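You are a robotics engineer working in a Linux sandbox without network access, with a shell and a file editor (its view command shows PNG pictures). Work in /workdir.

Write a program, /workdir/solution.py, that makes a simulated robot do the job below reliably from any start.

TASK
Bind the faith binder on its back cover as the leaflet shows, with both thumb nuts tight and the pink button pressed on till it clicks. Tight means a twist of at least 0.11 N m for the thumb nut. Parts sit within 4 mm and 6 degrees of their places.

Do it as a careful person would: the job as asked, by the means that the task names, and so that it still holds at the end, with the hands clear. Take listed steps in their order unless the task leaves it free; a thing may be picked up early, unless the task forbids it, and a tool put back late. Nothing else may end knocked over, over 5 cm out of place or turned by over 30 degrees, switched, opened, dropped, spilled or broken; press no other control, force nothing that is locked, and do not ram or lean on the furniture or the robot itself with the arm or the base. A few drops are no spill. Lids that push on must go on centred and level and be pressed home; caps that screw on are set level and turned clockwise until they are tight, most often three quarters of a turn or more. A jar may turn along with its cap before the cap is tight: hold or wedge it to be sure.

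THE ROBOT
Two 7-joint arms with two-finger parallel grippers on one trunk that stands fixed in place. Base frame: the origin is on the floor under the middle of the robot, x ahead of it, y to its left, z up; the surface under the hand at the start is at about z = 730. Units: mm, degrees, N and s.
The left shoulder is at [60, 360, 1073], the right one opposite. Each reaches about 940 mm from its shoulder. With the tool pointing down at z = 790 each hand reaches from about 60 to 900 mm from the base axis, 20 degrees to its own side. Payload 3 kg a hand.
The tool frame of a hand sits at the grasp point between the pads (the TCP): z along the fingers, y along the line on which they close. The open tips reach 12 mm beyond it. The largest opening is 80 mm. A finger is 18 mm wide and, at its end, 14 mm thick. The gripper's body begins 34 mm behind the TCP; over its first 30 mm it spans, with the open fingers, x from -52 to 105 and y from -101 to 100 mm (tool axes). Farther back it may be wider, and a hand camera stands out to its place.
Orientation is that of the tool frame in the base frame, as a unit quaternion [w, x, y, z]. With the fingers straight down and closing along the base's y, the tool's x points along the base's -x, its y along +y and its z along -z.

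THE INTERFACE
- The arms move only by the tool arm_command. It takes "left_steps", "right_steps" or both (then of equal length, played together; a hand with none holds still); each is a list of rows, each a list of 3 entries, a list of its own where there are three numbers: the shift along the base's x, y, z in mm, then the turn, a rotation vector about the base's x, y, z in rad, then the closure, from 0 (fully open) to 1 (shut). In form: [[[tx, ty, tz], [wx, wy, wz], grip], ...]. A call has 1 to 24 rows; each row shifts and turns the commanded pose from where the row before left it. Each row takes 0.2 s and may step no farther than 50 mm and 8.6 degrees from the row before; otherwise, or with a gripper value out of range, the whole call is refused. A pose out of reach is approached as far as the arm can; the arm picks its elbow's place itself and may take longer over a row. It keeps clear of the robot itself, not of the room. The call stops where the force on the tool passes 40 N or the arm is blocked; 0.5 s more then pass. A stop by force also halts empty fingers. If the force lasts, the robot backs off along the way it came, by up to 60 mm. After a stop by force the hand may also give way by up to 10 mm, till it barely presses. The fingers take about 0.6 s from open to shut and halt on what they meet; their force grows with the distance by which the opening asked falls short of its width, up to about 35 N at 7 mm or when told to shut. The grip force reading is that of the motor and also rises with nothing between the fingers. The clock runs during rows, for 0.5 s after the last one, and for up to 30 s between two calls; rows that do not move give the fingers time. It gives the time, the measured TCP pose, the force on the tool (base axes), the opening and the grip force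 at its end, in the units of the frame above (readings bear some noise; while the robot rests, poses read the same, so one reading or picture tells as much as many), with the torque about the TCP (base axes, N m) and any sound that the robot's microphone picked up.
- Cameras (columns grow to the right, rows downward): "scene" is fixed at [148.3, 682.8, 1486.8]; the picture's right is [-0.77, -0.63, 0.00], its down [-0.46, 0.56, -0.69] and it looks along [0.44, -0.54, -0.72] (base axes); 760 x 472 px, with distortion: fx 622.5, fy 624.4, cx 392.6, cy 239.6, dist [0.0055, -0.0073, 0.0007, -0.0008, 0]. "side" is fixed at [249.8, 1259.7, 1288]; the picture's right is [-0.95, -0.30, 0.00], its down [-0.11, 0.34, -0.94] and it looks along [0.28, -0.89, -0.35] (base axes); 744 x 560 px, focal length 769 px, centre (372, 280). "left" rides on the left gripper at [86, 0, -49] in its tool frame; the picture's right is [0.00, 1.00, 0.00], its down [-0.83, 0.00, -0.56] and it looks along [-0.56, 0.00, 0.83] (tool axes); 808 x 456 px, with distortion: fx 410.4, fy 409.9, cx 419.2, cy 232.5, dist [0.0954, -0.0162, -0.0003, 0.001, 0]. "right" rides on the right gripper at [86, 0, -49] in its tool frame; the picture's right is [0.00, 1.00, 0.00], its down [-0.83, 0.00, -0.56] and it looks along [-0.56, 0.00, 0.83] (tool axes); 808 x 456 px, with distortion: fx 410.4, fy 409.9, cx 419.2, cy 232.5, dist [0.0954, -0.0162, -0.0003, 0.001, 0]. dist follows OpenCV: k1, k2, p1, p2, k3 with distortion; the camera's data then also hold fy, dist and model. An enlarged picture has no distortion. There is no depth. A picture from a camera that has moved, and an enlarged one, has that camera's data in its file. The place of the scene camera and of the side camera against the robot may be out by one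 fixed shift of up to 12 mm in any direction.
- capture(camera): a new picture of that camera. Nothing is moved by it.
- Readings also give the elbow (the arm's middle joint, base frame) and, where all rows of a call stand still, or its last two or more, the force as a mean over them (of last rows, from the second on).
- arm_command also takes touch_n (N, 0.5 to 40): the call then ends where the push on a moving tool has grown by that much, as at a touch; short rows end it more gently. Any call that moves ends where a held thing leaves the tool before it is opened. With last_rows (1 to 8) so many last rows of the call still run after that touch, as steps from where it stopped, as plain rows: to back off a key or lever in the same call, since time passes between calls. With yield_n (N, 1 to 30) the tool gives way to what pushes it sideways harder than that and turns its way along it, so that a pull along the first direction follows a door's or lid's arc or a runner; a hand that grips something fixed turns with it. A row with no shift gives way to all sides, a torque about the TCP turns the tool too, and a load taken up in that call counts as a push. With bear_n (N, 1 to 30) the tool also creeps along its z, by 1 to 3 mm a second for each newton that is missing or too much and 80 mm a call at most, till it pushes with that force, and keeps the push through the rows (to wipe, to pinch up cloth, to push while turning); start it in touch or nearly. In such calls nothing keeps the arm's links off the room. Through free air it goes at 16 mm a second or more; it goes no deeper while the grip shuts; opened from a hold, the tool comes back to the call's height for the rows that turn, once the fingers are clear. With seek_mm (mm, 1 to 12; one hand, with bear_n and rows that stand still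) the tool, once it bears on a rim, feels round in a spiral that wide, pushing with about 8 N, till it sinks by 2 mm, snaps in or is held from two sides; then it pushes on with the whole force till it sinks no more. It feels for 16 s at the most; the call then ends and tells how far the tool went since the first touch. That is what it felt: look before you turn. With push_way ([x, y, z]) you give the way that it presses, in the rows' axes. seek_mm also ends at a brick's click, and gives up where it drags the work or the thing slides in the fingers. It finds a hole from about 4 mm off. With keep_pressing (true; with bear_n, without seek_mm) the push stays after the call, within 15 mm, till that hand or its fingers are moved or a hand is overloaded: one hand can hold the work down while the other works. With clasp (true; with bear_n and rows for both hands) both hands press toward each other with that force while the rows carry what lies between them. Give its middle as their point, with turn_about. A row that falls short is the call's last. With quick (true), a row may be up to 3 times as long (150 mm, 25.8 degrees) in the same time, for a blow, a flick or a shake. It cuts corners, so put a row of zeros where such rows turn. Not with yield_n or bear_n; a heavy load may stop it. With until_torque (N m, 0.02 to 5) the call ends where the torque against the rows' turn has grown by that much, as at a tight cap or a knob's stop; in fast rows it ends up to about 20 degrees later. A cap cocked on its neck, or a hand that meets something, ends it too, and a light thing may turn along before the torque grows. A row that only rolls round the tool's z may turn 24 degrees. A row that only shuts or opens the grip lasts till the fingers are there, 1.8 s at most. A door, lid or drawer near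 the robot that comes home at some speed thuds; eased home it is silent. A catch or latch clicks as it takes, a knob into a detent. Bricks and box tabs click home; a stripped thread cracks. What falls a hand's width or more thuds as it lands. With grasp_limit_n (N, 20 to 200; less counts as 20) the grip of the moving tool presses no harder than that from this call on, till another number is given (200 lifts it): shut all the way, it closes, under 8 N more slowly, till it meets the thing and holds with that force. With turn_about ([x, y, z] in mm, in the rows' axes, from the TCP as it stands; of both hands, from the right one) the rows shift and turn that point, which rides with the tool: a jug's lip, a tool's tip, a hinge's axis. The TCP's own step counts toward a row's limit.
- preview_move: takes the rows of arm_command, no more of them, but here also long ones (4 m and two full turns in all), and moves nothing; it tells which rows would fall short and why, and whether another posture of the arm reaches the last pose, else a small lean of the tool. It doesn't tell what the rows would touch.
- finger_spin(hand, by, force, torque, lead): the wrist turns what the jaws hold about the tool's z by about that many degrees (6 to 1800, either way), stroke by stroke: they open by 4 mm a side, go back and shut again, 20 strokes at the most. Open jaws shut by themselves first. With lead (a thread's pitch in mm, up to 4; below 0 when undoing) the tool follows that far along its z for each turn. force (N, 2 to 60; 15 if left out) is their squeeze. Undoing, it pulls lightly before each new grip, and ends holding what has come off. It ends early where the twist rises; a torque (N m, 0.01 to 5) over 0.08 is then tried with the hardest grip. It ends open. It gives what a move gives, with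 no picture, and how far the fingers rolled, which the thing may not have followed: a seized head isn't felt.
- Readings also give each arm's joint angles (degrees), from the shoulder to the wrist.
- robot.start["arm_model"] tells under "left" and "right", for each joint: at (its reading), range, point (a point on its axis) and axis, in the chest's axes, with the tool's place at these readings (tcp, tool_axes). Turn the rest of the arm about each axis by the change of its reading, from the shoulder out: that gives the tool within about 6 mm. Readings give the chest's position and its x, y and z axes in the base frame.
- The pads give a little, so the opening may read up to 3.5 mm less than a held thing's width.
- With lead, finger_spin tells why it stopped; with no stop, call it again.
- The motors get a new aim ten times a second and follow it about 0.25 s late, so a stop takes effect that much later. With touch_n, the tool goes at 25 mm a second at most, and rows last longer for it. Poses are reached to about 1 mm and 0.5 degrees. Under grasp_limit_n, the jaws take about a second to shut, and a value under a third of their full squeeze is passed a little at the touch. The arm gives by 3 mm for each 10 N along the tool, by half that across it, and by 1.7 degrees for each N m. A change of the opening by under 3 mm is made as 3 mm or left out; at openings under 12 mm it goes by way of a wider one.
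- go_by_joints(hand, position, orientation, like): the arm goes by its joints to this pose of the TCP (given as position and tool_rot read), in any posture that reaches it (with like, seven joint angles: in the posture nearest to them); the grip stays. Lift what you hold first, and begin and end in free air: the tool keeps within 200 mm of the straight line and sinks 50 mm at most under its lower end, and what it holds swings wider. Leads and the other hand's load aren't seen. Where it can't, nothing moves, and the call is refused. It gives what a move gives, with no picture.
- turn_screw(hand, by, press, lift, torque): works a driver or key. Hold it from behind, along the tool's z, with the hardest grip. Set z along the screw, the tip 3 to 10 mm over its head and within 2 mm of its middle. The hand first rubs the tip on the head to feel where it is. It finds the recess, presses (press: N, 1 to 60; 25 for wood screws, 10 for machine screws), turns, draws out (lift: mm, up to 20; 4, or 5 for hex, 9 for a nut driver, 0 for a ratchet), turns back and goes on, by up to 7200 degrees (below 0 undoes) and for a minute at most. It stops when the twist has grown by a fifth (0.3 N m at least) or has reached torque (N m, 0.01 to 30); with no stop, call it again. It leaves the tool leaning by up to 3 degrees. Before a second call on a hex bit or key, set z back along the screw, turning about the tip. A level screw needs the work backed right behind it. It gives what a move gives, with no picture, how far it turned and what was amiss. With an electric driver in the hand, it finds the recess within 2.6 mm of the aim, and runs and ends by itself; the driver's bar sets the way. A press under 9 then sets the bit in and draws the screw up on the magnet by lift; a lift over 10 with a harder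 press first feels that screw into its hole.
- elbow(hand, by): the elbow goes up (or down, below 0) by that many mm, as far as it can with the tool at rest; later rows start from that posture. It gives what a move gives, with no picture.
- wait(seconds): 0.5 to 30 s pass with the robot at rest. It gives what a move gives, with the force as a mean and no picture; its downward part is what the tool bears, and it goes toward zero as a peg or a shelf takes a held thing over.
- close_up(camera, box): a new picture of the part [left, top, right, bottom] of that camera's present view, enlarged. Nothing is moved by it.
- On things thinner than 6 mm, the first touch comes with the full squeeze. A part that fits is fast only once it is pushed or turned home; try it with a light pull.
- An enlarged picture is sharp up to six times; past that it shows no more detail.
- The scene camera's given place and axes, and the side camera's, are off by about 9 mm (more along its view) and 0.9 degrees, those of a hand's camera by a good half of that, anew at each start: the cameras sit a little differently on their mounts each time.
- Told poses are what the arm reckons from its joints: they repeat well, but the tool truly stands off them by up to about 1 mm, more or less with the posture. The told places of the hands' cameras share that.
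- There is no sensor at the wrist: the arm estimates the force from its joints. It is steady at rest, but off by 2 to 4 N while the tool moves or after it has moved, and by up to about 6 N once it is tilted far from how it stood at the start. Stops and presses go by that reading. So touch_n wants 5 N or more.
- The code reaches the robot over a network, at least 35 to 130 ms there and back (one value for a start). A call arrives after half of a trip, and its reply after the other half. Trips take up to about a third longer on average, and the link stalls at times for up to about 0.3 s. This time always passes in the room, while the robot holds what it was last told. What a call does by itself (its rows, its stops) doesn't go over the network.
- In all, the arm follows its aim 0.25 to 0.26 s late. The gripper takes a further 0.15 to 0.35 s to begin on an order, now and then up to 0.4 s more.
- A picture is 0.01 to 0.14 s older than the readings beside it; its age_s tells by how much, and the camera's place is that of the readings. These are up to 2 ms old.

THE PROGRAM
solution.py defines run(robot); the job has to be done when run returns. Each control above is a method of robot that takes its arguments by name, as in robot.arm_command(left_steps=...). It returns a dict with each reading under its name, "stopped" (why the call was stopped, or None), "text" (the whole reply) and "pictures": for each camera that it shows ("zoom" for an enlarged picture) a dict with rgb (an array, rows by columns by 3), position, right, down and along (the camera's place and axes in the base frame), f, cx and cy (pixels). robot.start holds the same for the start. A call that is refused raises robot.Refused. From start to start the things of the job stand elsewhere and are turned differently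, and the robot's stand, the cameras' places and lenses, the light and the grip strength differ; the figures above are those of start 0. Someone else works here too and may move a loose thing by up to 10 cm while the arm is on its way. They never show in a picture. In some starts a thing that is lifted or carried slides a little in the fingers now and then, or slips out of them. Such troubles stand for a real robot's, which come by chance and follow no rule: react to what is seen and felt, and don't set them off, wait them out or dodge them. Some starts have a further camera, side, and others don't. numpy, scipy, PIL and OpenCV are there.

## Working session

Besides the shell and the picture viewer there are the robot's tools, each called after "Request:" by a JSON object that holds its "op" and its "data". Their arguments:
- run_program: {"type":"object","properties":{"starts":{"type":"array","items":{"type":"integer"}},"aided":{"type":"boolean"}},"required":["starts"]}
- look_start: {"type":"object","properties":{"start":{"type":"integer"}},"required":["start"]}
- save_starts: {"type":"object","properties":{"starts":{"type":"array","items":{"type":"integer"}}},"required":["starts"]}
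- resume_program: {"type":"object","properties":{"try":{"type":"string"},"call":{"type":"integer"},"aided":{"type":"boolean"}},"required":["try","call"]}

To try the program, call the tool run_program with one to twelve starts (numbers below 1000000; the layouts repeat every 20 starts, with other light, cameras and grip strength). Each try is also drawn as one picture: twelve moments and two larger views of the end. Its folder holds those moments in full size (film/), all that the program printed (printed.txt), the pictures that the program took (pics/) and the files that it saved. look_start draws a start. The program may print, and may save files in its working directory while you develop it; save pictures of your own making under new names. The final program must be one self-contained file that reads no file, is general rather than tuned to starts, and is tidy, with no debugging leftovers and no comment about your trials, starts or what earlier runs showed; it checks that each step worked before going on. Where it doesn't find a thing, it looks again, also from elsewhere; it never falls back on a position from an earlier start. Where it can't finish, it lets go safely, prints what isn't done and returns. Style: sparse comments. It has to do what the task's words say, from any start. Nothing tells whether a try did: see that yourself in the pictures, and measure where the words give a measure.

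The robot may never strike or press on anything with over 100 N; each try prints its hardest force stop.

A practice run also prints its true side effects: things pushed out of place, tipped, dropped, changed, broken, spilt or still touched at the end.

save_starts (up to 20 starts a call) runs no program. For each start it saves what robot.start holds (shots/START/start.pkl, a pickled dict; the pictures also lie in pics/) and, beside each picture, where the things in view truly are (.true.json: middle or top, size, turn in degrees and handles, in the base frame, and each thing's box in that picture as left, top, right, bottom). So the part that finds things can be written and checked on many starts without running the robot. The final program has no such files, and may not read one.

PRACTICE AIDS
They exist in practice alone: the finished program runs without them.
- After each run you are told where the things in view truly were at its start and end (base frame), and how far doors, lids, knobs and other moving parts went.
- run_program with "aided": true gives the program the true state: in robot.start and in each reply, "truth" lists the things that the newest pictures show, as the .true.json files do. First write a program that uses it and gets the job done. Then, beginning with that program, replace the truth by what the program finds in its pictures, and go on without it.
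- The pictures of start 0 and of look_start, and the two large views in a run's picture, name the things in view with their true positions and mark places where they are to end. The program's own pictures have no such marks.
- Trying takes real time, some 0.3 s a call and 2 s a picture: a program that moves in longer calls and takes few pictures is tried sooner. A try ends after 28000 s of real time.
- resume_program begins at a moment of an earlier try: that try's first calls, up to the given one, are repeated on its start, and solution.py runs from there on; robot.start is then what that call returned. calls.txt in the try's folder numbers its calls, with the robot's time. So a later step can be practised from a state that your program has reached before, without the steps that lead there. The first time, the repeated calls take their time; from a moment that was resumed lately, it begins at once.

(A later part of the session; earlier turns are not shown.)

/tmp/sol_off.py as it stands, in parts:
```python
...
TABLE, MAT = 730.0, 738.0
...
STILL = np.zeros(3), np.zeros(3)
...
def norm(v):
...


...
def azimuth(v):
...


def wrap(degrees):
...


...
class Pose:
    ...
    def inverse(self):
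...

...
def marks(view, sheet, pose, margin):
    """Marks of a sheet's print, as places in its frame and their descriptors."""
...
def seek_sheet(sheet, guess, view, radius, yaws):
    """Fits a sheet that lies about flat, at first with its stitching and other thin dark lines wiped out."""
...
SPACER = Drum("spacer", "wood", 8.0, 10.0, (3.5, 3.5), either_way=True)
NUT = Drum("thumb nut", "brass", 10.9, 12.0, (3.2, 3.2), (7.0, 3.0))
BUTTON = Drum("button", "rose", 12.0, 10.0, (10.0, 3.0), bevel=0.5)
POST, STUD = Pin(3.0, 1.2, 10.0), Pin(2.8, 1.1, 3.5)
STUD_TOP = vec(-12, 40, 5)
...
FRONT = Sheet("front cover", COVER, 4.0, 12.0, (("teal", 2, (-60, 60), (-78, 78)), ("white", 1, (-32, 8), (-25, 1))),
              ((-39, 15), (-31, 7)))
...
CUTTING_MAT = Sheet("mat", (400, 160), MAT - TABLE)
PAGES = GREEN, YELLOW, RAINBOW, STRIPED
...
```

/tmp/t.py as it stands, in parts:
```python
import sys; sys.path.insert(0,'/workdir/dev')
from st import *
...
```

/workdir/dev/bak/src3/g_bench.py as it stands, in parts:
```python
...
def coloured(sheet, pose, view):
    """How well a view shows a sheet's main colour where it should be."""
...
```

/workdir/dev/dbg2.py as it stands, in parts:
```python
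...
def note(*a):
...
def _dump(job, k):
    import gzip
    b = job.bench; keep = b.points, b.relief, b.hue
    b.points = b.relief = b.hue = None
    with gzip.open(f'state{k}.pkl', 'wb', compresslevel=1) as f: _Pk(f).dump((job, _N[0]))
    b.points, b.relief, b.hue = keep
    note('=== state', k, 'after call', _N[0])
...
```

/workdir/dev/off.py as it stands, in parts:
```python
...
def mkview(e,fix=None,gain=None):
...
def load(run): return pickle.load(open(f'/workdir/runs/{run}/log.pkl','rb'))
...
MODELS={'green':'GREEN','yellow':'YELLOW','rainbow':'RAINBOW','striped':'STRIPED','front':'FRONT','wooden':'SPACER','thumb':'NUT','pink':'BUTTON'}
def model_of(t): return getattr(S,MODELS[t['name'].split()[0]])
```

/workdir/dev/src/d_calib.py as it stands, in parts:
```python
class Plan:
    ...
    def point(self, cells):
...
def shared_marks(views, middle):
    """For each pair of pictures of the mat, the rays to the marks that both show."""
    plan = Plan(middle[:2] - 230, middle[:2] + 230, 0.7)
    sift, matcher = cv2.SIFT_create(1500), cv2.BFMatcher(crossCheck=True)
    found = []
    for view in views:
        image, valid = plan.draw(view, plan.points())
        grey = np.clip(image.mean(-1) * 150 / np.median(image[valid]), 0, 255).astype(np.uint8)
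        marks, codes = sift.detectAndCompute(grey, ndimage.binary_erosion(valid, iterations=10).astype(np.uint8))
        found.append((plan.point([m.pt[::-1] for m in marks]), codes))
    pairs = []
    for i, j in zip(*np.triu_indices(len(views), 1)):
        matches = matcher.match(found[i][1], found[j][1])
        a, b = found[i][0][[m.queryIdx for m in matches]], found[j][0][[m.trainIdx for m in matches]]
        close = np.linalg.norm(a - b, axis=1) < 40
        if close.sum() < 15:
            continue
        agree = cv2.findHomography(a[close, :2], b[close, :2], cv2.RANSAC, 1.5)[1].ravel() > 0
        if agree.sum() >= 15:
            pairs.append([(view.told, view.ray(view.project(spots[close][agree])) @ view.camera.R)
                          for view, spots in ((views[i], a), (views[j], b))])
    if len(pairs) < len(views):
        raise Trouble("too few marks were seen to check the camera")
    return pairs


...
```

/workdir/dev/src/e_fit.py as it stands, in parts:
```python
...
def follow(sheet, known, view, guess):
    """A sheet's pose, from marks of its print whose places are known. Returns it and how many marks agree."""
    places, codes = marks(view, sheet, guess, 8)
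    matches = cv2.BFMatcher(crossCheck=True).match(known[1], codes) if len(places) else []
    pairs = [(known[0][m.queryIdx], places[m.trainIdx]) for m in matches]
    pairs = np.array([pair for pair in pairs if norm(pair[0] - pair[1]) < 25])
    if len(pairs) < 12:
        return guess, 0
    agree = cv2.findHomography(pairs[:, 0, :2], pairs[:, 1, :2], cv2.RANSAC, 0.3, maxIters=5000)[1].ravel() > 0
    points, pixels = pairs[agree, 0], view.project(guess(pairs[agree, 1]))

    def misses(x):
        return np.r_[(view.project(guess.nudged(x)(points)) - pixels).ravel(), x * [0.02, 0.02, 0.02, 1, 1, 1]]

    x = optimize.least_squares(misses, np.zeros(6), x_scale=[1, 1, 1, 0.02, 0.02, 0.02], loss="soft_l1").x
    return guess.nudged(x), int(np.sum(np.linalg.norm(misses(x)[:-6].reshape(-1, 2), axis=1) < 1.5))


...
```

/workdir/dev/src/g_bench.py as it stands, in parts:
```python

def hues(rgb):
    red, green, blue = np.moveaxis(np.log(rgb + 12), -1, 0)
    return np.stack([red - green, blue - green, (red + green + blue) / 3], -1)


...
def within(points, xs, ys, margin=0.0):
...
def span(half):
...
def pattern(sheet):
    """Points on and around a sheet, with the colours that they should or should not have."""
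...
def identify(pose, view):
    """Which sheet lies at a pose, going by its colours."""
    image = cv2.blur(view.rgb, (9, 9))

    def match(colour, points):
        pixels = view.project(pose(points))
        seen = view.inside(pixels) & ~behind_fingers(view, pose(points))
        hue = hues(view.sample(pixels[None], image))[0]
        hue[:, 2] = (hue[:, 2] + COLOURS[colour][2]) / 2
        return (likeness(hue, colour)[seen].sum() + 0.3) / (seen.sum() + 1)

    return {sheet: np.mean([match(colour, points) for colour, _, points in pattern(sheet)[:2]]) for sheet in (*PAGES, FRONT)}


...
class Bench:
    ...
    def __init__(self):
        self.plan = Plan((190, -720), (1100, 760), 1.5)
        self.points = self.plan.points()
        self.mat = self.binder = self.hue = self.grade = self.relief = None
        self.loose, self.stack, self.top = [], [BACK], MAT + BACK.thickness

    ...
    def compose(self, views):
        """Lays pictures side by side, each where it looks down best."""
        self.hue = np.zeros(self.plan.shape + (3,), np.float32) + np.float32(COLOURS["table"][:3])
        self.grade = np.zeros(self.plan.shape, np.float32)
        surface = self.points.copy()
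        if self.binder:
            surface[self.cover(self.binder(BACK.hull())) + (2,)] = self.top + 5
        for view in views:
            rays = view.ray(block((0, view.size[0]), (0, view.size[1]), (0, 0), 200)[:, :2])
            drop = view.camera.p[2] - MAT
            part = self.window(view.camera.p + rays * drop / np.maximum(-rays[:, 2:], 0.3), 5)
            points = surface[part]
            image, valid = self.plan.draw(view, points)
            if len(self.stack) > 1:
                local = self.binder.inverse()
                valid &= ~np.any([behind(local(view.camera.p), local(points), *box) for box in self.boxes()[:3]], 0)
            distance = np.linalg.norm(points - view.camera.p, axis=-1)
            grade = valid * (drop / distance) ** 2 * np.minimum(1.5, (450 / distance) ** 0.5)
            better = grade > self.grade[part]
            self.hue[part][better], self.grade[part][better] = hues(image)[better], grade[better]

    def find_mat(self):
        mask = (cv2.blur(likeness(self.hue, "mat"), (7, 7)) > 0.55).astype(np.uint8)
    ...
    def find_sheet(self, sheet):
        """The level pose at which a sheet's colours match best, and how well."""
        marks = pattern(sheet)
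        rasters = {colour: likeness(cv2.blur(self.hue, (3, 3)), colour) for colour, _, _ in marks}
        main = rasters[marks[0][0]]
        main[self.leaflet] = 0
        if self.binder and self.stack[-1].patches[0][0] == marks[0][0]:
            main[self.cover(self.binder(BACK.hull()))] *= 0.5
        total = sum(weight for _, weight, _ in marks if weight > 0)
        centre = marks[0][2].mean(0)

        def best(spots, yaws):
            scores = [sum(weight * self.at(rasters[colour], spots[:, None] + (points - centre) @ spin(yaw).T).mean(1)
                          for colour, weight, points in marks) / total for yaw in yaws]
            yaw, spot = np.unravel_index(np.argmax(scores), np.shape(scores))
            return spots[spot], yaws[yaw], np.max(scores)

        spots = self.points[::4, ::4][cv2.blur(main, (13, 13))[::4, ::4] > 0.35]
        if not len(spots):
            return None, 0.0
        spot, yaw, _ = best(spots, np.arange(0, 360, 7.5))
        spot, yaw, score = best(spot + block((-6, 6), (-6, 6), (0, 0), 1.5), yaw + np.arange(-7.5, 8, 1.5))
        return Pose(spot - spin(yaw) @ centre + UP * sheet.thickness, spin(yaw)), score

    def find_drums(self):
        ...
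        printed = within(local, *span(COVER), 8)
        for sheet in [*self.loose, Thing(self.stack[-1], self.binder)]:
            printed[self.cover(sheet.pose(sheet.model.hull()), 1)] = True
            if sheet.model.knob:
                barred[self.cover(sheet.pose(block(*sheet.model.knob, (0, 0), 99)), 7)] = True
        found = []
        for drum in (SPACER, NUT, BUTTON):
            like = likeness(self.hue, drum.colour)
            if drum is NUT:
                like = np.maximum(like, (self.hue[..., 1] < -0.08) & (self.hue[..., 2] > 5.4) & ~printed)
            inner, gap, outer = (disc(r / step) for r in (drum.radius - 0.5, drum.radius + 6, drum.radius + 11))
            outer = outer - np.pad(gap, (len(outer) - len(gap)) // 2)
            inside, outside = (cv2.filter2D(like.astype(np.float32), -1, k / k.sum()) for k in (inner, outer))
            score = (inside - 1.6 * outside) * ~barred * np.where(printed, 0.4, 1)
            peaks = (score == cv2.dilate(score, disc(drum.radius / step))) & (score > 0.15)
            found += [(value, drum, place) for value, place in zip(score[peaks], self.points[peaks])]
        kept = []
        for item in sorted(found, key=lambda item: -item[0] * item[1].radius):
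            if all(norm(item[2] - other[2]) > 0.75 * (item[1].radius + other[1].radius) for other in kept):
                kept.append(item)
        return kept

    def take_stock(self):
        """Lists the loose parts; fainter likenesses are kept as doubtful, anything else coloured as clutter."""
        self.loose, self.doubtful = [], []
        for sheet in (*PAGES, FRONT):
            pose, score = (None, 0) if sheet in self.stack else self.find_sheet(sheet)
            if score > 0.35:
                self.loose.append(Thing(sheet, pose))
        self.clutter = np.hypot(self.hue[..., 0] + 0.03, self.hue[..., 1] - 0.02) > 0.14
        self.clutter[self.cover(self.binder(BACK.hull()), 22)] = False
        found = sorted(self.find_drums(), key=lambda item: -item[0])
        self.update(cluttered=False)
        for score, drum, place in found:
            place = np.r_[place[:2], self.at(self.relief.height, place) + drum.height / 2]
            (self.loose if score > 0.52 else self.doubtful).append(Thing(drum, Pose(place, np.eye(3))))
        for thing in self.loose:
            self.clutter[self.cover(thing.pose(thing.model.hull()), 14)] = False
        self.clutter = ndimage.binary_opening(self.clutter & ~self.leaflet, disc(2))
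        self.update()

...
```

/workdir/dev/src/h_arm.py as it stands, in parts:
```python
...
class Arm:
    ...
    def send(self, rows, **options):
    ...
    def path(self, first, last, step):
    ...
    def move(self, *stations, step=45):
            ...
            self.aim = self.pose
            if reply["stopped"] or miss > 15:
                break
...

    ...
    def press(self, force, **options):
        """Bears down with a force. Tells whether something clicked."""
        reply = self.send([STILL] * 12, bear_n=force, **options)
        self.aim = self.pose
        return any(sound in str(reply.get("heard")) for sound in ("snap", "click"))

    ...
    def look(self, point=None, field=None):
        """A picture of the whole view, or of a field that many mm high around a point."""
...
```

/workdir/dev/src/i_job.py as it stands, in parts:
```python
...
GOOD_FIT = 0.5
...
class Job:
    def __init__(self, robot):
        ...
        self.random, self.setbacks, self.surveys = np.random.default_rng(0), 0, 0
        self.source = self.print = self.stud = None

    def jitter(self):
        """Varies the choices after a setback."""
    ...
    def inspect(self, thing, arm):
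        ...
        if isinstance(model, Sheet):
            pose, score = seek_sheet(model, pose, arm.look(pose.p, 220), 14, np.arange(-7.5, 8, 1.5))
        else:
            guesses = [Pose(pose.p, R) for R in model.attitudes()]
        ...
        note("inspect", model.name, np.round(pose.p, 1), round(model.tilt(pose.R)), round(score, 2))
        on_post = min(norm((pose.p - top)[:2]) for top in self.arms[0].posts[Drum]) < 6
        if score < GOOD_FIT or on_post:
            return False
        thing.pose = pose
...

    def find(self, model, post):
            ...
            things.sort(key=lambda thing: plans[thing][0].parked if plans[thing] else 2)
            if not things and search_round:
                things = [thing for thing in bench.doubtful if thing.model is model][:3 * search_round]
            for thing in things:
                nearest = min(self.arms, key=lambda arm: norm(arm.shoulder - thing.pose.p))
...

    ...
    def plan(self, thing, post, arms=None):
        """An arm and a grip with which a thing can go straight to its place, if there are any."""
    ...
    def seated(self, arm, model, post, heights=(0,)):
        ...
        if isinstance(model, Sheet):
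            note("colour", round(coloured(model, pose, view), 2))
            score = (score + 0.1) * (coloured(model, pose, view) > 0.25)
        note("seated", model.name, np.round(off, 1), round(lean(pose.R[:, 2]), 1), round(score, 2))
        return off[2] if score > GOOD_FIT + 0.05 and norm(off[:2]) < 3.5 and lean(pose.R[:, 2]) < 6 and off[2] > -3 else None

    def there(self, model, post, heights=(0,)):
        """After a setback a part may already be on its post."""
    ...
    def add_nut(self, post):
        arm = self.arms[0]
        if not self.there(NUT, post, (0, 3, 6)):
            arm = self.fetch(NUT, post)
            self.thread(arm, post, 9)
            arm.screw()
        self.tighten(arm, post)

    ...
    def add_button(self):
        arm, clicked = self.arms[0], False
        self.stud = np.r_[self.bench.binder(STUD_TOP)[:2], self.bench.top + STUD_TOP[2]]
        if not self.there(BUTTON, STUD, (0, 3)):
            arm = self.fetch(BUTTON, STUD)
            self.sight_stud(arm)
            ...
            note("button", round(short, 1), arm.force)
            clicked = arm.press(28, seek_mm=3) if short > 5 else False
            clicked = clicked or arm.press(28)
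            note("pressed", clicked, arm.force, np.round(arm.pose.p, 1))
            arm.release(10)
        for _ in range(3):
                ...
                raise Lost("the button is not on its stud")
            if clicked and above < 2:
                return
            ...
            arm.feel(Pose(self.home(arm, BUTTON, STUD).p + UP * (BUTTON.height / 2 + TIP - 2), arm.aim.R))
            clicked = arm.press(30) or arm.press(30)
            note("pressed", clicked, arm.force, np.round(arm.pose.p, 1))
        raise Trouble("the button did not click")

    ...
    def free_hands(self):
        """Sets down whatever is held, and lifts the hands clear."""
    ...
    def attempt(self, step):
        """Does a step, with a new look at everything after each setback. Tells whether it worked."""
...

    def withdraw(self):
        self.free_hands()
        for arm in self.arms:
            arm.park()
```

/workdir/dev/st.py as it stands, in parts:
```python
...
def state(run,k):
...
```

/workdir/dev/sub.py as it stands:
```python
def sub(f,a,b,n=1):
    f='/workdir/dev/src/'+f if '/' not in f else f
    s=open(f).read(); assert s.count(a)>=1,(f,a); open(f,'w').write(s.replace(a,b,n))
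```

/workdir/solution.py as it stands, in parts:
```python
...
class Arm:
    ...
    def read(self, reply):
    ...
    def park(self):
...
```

```bash
cd /workdir; cat > /tmp/e.py <<'EOF'
import sys; sys.path.insert(0,'/workdir/dev')
from sub import sub
sub('g_bench.py','''    return {sheet: np.mean([match(colour, points) for colour, _, points in pattern(sheet)[:2]]) for sheet in (*PAGES, FRONT)}
''','''    def score(sheet):
        matches, weights = zip(*[(match(colour, points), weight) for colour, weight, points in pattern(sheet)[:-1]])
        return np.average(matches, weights=weights)

    return {sheet: score(sheet) for sheet in (*PAGES, FRONT)}
''')
EOF
python3 /tmp/e.py; python3 /tmp/t.py
cat > /tmp/e.py <<'EOF'
import sys; sys.path.insert(0,'/workdir/dev')
from sub import sub
sub('g_bench.py','''    return {sheet: score(sheet) for sheet in (*PAGES, FRONT)}
''','''    return max((*PAGES, FRONT), key=score)
''')
sub('g_bench.py','''        self.mat = self.binder = self.hue = self.grade = self.relief = None''','''        self.mat = self.binder = self.hue = self.glare = self.grade = self.relief = None''')
sub('g_bench.py','''        self.grade = np.zeros(self.plan.shape, np.float32)
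''','''        self.grade, self.glare = np.zeros(self.plan.shape, np.float32), np.zeros(self.plan.shape, bool)
''')
sub('g_bench.py','''            self.hue[part][better], self.grade[part][better] = hues(image)[better], grade[better]
''','''            self.hue[part][better], self.grade[part][better] = hues(image)[better], grade[better]
            self.glare[part][better] = image[better, 0] > 245 * view.gain[0]
''')
sub('g_bench.py','''        main = rasters[marks[0][0]]
''','''        for colour in {"pink", "white", "orange"} & set(rasters):
            rasters[colour] = np.maximum(rasters[colour], 0.7 * (self.glare & (self.ground == MAT)))
        main = rasters[marks[0][0]]
''')
sub('g_bench.py','''            if drum is NUT:
                like = np.maximum(like, (self.hue[..., 1] < -0.08) & (self.hue[..., 2] > 5.4) & ~printed)
''','''            if drum is not SPACER:
                tinted = self.hue[..., 1] < -0.08 if drum is NUT else (self.hue[..., 1] > -0.08) & (self.hue[..., 0] > 0.06)
                like = np.maximum(like, (self.glare & ~printed) * np.where(tinted, 1, 0.5))
''')
sub('g_bench.py','''            if all(norm(item[2] - other[2]) > 0.75 * (item[1].radius + other[1].radius) for other in kept):
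''','''            rivals = [other for other in kept if other[0] > LIKELY or other[1] is item[1]]
            if all(norm(item[2] - other[2]) > 0.75 * (item[1].radius + other[1].radius) for other in rivals):
''')
sub('g_bench.py','''(self.loose if score > 0.52 else self.doubtful)''','''(self.loose if score > LIKELY else self.doubtful)''')
sub('g_bench.py','''def hues(rgb):''','''LIKELY = 0.52


def hues(rgb):''')
sub('g_bench.py','''        self.clutter = np.hypot(self.hue[..., 0] + 0.03, self.hue[..., 1] - 0.02) > 0.14
''','''        self.clutter = np.hypot(self.hue[..., 0] + 0.03, self.hue[..., 1] - 0.02) > 0.14
        self.clutter |= self.glare & within(self.mat.inverse()(self.points), *span(CUTTING_MAT.half), -8)
''')
sub('i_job.py','''            pose, score = seek_sheet(model, pose, arm.look(pose.p, 220), 14, np.arange(-7.5, 8, 1.5))
''','''            view = arm.look(pose.p, 220)
            pose, score = seek_sheet(model, pose, view, 18, np.arange(-24, 25, 1.5))
            score *= identify(pose, view) is model
''')
sub('i_job.py','''            note("colour", round(coloured(model, pose, view), 2))
            score = (score + 0.1) * (coloured(model, pose, view) > 0.25)
''','''            score = (score + 0.1) * (identify(pose, view) is model)
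''')
sub('i_job.py','''        on_post = min(norm((pose.p - top)[:2]) for top in self.arms[0].posts[Drum]) < 6
        if score < GOOD_FIT or on_post:
''','''        pegs = [*self.arms[0].posts[Drum]] + [self.stud] * (self.stud is not None)
        if score < GOOD_FIT or min(norm((pose.p - peg)[:2]) for peg in pegs) < 6:
''')
sub('i_job.py','''            if not things and search_round:
                things = [thing for thing in bench.doubtful if thing.model is model][:3 * search_round]
''','''            things = things or [thing for thing in bench.doubtful if thing.model is model][:1 + 2 * search_round]
''')
sub('h_arm.py','''        """Bears down with a force. Tells whether something clicked."""
        reply = self.send([STILL] * 12, bear_n=force, **options)
        self.aim = self.pose
''','''        """Bears down with a force, then eases off. Tells whether something clicked."""
        reply = self.send([STILL] * 12, bear_n=force, **options)
        if force > 10:
            self.send([STILL] * 10, bear_n=4)
        self.aim = self.pose
''')
sub('h_arm.py','''            if reply["stopped"] or miss > 15:''','''            if reply["stopped"] or miss > 25:''')
sub('i_job.py','''        self.source = self.print = self.stud = None
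''','''        self.source = self.print = self.stud = None
        self.clicked = False
''')
sub('i_job.py','''        arm, clicked = self.arms[0], False
        self.stud = np.r_[self.bench.binder(STUD_TOP)[:2], self.bench.top + STUD_TOP[2]]
        if not self.there(BUTTON, STUD, (0, 3)):
''','''        arm = self.arms[0]
        if self.stud is None:
            self.stud = np.r_[self.bench.binder(STUD_TOP)[:2], self.bench.top + STUD_TOP[2]]
        if not self.there(BUTTON, STUD, (0, 3)):
''')
sub('i_job.py','''            clicked = arm.press(28, seek_mm=3) if short > 5 else False
            clicked = clicked or arm.press(28)
            note("pressed", clicked, arm.force, np.round(arm.pose.p, 1))
''','''            self.clicked = short > 5 and arm.press(28, seek_mm=3) or arm.press(28)
            note("pressed", self.clicked, arm.force, np.round(arm.pose.p, 1))
''')
sub('i_job.py','''            if clicked and above < 2:''','''            if self.clicked and above < 2.5:''')
sub('i_job.py','''            clicked = arm.press(30) or arm.press(30)
            note("pressed", clicked, arm.force, np.round(arm.pose.p, 1))
''','''            self.clicked |= arm.press(30) or arm.press(30)
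            note("pressed", self.clicked, arm.force, np.round(arm.pose.p, 1))
''')
sub('i_job.py','''norm(off[:2]) < 3.5 and''','''norm(off[:2]) < 4.5 and''')
EOF
python3 /tmp/e.py
sed -i 's/keep = b.points, b.relief, b.hue/keep = b.points, b.relief, b.hue/' dev/dbg2.py
cat > /tmp/stock.py <<'EOF'
# compare take_stock on the first survey with the truth of the layout
import sys; sys.path.insert(0,'/workdir/dev')
from st import *
import glob, json, time
def truth(n):
    seen={}
    for f in glob.glob(f'/workdir/shots/{n%20}/pics/*.true.json')+glob.glob(f'/workdir/shots/{n%20}/*.true.json'):
        d=json.load(open(f)); d=d if isinstance(d,list) else d.get('things',d)
        for t in d:
            if 'middle' in t: seen[(t['name'],tuple(np.round(t['middle'])))]=t
    return list(seen.values())
for run in sys.argv[1:]:
    D=load(run); job=state(run,0); b=job.bench; arms={a.name:a for a in job.arms}
    E=[e for e in D['log'][:30] if e['f']<450][:12]
    b.compose([mkview(e,arms[e['arm']].fix,arms[e['arm']].gain) for e in E]); t0=time.time(); b.take_stock()
    T=[t for t in truth(int(run.split('start')[1])) if t['name'].split()[0] in MODELS]
    out=[]; used=set()
    for t in T:
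        m=model_of(t); c=[x for x in b.loose if x.model is m and norm((x.pose.p-t['middle'])[:2])<20]
        d=[x for x in b.doubtful if x.model is m and norm((x.pose.p-t['middle'])[:2])<20]
        used|=set(c)
        if not c: out.append(('doubt ' if d else 'MISS ')+m.name)
        elif isinstance(m,Sheet): out.append(f"{m.name[0]} {norm((c[0].pose.p-t['middle'])[:2]):.0f}mm {wrap(azimuth(c[0].pose.R[:,0])-180-[v for k,v in t.items() if 'turn' in k][0]):.0f}")
    print(run,len(T),out,'extra',[(x.model.name,x.pose.p.round()) for x in b.loose if x not in used],'doubtful',len(b.doubtful),'clutter',b.clutter.sum(),round(time.time()-t0,1))
EOF
python3 /tmp/stock.py 018_start20 018_start26 018_start32 018_start39 023_start40 023_start46 023_start52
```

```text
011_start9 G20:0.84/r0.44 G21:0.88/r0.44 G22:0.84/r0.43 G23:0.83/r0.43 G24:0.88/r0.42 Y35:0.78/f0.14 Y36:0.82/f0.14 Y37:0.66/g0.19 Y38:0.71/g0.17 Y39:0.78/f0.13 R50:0.62/f0.21 R51:0.64/g0.20 R52:0.63/g0.29 R53:0.60/g0.34 R54:0.58/g0.19 S65:0.82/r0.05 S66:0.82/r0.05 S67:0.73/r0.06 S68:0.76/r0.06 S69:0.83/r0.05 F80:0.92/y0.22 F81:0.83/y0.16 F82:0.83/g0.16 F83:0.85/y0.15 F84:0.77/y0.12
018_start20 G23:0.82/r0.42 G24:0.84/r0.41 G29:0.01/f0.52 Y45:0.80/f0.14 Y46:0.86/f0.15 Y60:0.81/f0.15 Y61:0.84/f0.14 Y70:0.80/f0.17 Y71:0.85/f0.16 Y88:0.79/f0.14 Y89:0.86/f0.15 Y98:0.77/f0.15 Y99:0.85/f0.15 Y102:0.72/f0.13 Y116:0.82/f0.12 Y117:0.83/f0.15 Y126:0.80/f0.16 Y127:0.82/f0.15 Y144:0.80/f0.14 Y145:0.87/f0.16
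018_start26 G18:0.85/r0.42 G19:0.87/r0.42 G22:0.83/r0.40 Y35:0.79/f0.14 Y36:0.77/f0.12 Y39:0.77/f0.13
018_start32 G29:0.84/r0.44 G30:0.86/r0.44 G31:0.86/r0.44 G32:0.87/r0.43 G35:0.86/r0.41 Y48:0.80/f0.14 Y49:0.84/f0.14 Y52:0.84/f0.14 R65:0.60/g0.20 R66:0.61/g0.23 R69:0.63/g0.22 S98:0.82/r0.06 S99:0.83/r0.06 S102:0.83/r0.06
018_start39 G20:0.83/r0.42 G21:0.85/r0.42 G24:0.86/r0.42 Y37:0.78/f0.14 Y38:0.76/f0.11 Y41:0.77/f0.13 R54:0.54/g0.20 R55:0.59/g0.20 R58:0.55/g0.20 S74:0.78/r0.07 S75:0.81/r0.08 S78:0.73/r0.09 F91:0.78/y0.20 F97:0.04/s0.40 F98:0.74/y0.19 F99:0.84/y0.20 F102:0.68/g0.14
023_start40 G23:0.81/r0.43 G24:0.74/r0.41 G25:0.82/r0.44 G26:0.85/r0.43 G29:0.85/r0.40 Y45:0.78/f0.14 Y46:0.69/g0.11 Y49:0.67/f0.10 R62:0.49/g0.20 R63:0.58/g0.21 R66:0.58/g0.20 S79:0.82/r0.06 S80:0.83/r0.07 S83:0.70/r0.07 F99:0.82/y0.22 F100:0.84/y0.19 F103:0.68/g0.16
023_start46 G23:0.87/r0.44 G24:0.88/r0.42 G27:0.85/r0.40 Y40:0.77/f0.14 Y41:0.77/f0.12 Y44:0.78/f0.13 R66:0.62/f0.22 R67:0.65/f0.15 R68:0.59/g0.20 R69:0.61/g0.22 R72:0.59/g0.21 S114:0.74/r0.08 S115:0.73/r0.08 S116:0.78/r0.05 S117:0.82/r0.09 S120:0.60/r0.10 F139:0.82/y0.21 F140:0.74/g0.12 F143:0.71/g0.13
023_start52 G23:0.80/r0.43 G24:0.86/r0.41 G27:0.86/r0.40 Y40:0.75/f0.13 Y41:0.72/g0.10 Y44:0.76/f0.12 R57:0.53/g0.21 R58:0.53/g0.21 R61:0.49/g0.21 S74:0.80/r0.06 S75:0.82/r0.07 S78:0.79/r0.07 F94:0.82/y0.21 F95:0.79/y0.17 F96:0.79/y0.21 F97:0.71/y0.14 F100:0.66/g0.16
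018_start20 0 [] extra [('green page', array([ 863., -285.,  741.])), ('yellow page', array([779., 197., 741.])), ('rainbow page', array([813., 377., 741.])), ('striped page', array([ 780., -135.,  741.])), ('front cover', array([515., 353., 742.])), ('button', array([ 622., -212.,  743.])), ('thumb nut', array([565., 104., 744.])), ('spacer', array([529.,  33., 735.])), ('thumb nut', array([652., 219., 744.])), ('spacer', array([457.,  27., 735.])), ('spacer', array([565., 144., 743.])), ('spacer', array([ 415., -244.,  735.])), ('spacer', array([ 574., -256.,  743.])), ('spacer', array([482., -15., 735.])), ('spacer', array([506., 117., 735.])), ('spacer', array([ 613., -104.,  743.]))] doubtful 22 clutter 7475 2.5
018_start26 0 [] extra [('green page', array([ 832., -236.,  741.])), ('yellow page', array([832., 248., 741.])), ('rainbow page', array([914., 418., 741.])), ('striped page', array([802., -83., 741.])), ('front cover', array([665., 403., 742.])), ('button', array([612., -94., 743.])), ('thumb nut', array([684., 255., 744.])), ('spacer', array([514.,  20., 735.])), ('thumb nut', array([618., 228., 744.])), ('spacer', array([ 584., -324.,  735.])), ('spacer', array([576., -33., 735.])), ('spacer', array([694.,  -4., 743.])), ('spacer', array([536.,  78., 735.])), ('spacer', array([439., -76., 735.])), ('spacer', array([ 468., -180.,  735.])), ('spacer', array([630., -22., 743.]))] doubtful 27 clutter 6913 2.4
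018_start32 0 [] extra [('green page', array([ 806., -359.,  741.])), ('yellow page', array([730., 149., 741.])), ('rainbow page', array([818., 326., 741.])), ('striped page', array([ 728., -186.,  741.])), ('front cover', array([477., 266., 742.])), ('button', array([ 550., -238.,  743.])), ('spacer', array([ 505., -348.,  743.])), ('spacer', array([ 582., -429.,  735.])), ('spacer', array([ 380., -304.,  735.])), ('spacer', array([502.,  68., 743.])), ('spacer', array([ 380., -102.,  735.])), ('spacer', array([468.,   9., 735.])), ('spacer', array([ 487., -384.,  735.])), ('spacer', array([ 524., -162.,  743.])), ('thumb nut', array([516.,   4., 744.])), ('thumb nut', array([610., 394., 736.]))] doubtful 26 clutter 6834 2.4
018_start39 0 [] extra [('green page', array([ 825., -379.,  741.])), ('yellow page', array([780., 149., 741.])), ('rainbow page', array([749., 350., 741.])), ('striped page', array([ 777., -184.,  741.])), ('front cover', array([473., 301., 742.])), ('button', array([538., -94., 735.])), ('thumb nut', array([558.,  90., 744.])), ('spacer', array([ 607., -416.,  743.])), ('thumb nut', array([553., 144., 744.])), ('spacer', array([508.,  64., 735.])), ('spacer', array([ 644., -156.,  743.])), ('spacer', array([494., -66., 735.])), ('spacer', array([ 408., -204.,  735.])), ('spacer', array([ 594., -162.,  743.])), ('spacer', array([ 530., -144.,  735.])), ('spacer', array([ 631., -237.,  743.]))] doubtful 20 clutter 7936 2.4
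023_start40 0 [] extra [('green page', array([ 861., -285.,  741.])), ('yellow page', array([781., 198., 741.])), ('rainbow page', array([813., 378., 741.])), ('striped page', array([ 779., -133.,  741.])), ('front cover', array([515., 352., 742.])), ('button', array([ 620., -212.,  743.])), ('thumb nut', array([566., 104., 744.])), ('spacer', array([458.,  28., 735.])), ('thumb nut', array([654., 219., 744.])), ('spacer', array([530.,  34., 735.])), ('spacer', array([ 415., -244.,  735.])), ('spacer', array([565., 142., 743.])), ('spacer', array([484., -15., 735.])), ('spacer', array([ 612., -102.,  743.])), ('spacer', array([508., 117., 735.])), ('spacer', array([ 572., -255.,  743.]))] doubtful 23 clutter 9362 2.4
023_start46 0 [] extra [('green page', array([ 832., -236.,  741.])), ('yellow page', array([832., 245., 741.])), ('rainbow page', array([911., 415., 741.])), ('striped page', array([800., -80., 741.])), ('front cover', array([665., 403., 742.])), ('button', array([612., -94., 743.])), ('spacer', array([576., -33., 735.])), ('spacer', array([516.,  22., 735.])), ('spacer', array([ 584., -324.,  735.])), ('spacer', array([538.,  80., 735.])), ('thumb nut', array([618., 228., 744.])), ('spacer', array([692.,  -6., 743.])), ('spacer', array([ 468., -180.,  735.])), ('spacer', array([440., -78., 735.])), ('spacer', array([628., -21., 743.]))] doubtful 28 clutter 10121 2.4
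023_start52 0 [] extra [('green page', array([ 809., -358.,  741.])), ('yellow page', array([736., 149., 741.])), ('rainbow page', array([819., 322., 741.])), ('striped page', array([ 728., -186.,  741.])), ('front cover', array([477., 268., 742.])), ('button', array([ 552., -237.,  743.])), ('spacer', array([498.,  64., 743.])), ('spacer', array([ 380., -303.,  735.])), ('spacer', array([ 382., -102.,  735.])), ('spacer', array([466.,   9., 735.])), ('spacer', array([ 506., -348.,  743.])), ('spacer', array([ 582., -428.,  735.])), ('spacer', array([ 524., -159.,  743.])), ('spacer', array([ 487., -384.,  735.])), ('thumb nut', array([512.,   4., 744.])), ('thumb nut', array([608., 394., 736.]))] doubtful 29 clutter 8682 2.5
```

```bash
cd /workdir; cat > /tmp/e.py <<'EOF'
import sys; sys.path.insert(0,'/workdir/dev')
from sub import sub
sub('i_job.py','''    def withdraw(self):
        self.free_hands()
        for arm in self.arms:
            arm.park()
''','''    def withdraw(self):
        for action in (self.free_hands, *(arm.park for arm in self.arms)):
            try:
                action()
            except (Trouble, self.robot.Refused) as trouble:
                print(trouble)
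''')
sub('d_calib.py','''        matches = matcher.match(found[i][1], found[j][1])
''','''        matches = matcher.match(found[i][1], found[j][1]) if len(found[i][0]) and len(found[j][0]) else []
''')
sub('d_calib.py','''plan.point([m.pt[::-1] for m in marks])''','''plan.point(np.reshape([m.pt[::-1] for m in marks], (-1, 2)))''')
sub('e_fit.py','''if len(places) else []''','''if len(places) and len(known[0]) else []''')
EOF
python3 /tmp/e.py
cat > dev/final.py <<'EOF'


def run(robot):
    job = Job(robot)
    steps = job.steps()
    while steps and job.attempt(steps[0][1]):
        steps.pop(0)
    job.withdraw()
    print("Not done: " + ", ".join(name for name, _ in steps) if steps else "The binder is bound.")
EOF
cat > dev/final.sh <<'EOF'
#!/bin/bash
# builds the final solution.py: no note() lines, final run()
cd /workdir && cat dev/src/*.py dev/final.py | grep -v '^\s*note(' > solution.py && python3 -c "import ast;ast.parse(open('solution.py').read())" && wc -l solution.py
EOF
chmod +x dev/final.sh; dev/build.sh dev/dbg2.py dev/p3.py; nproc
```

```text
1701 solution.py
2
```

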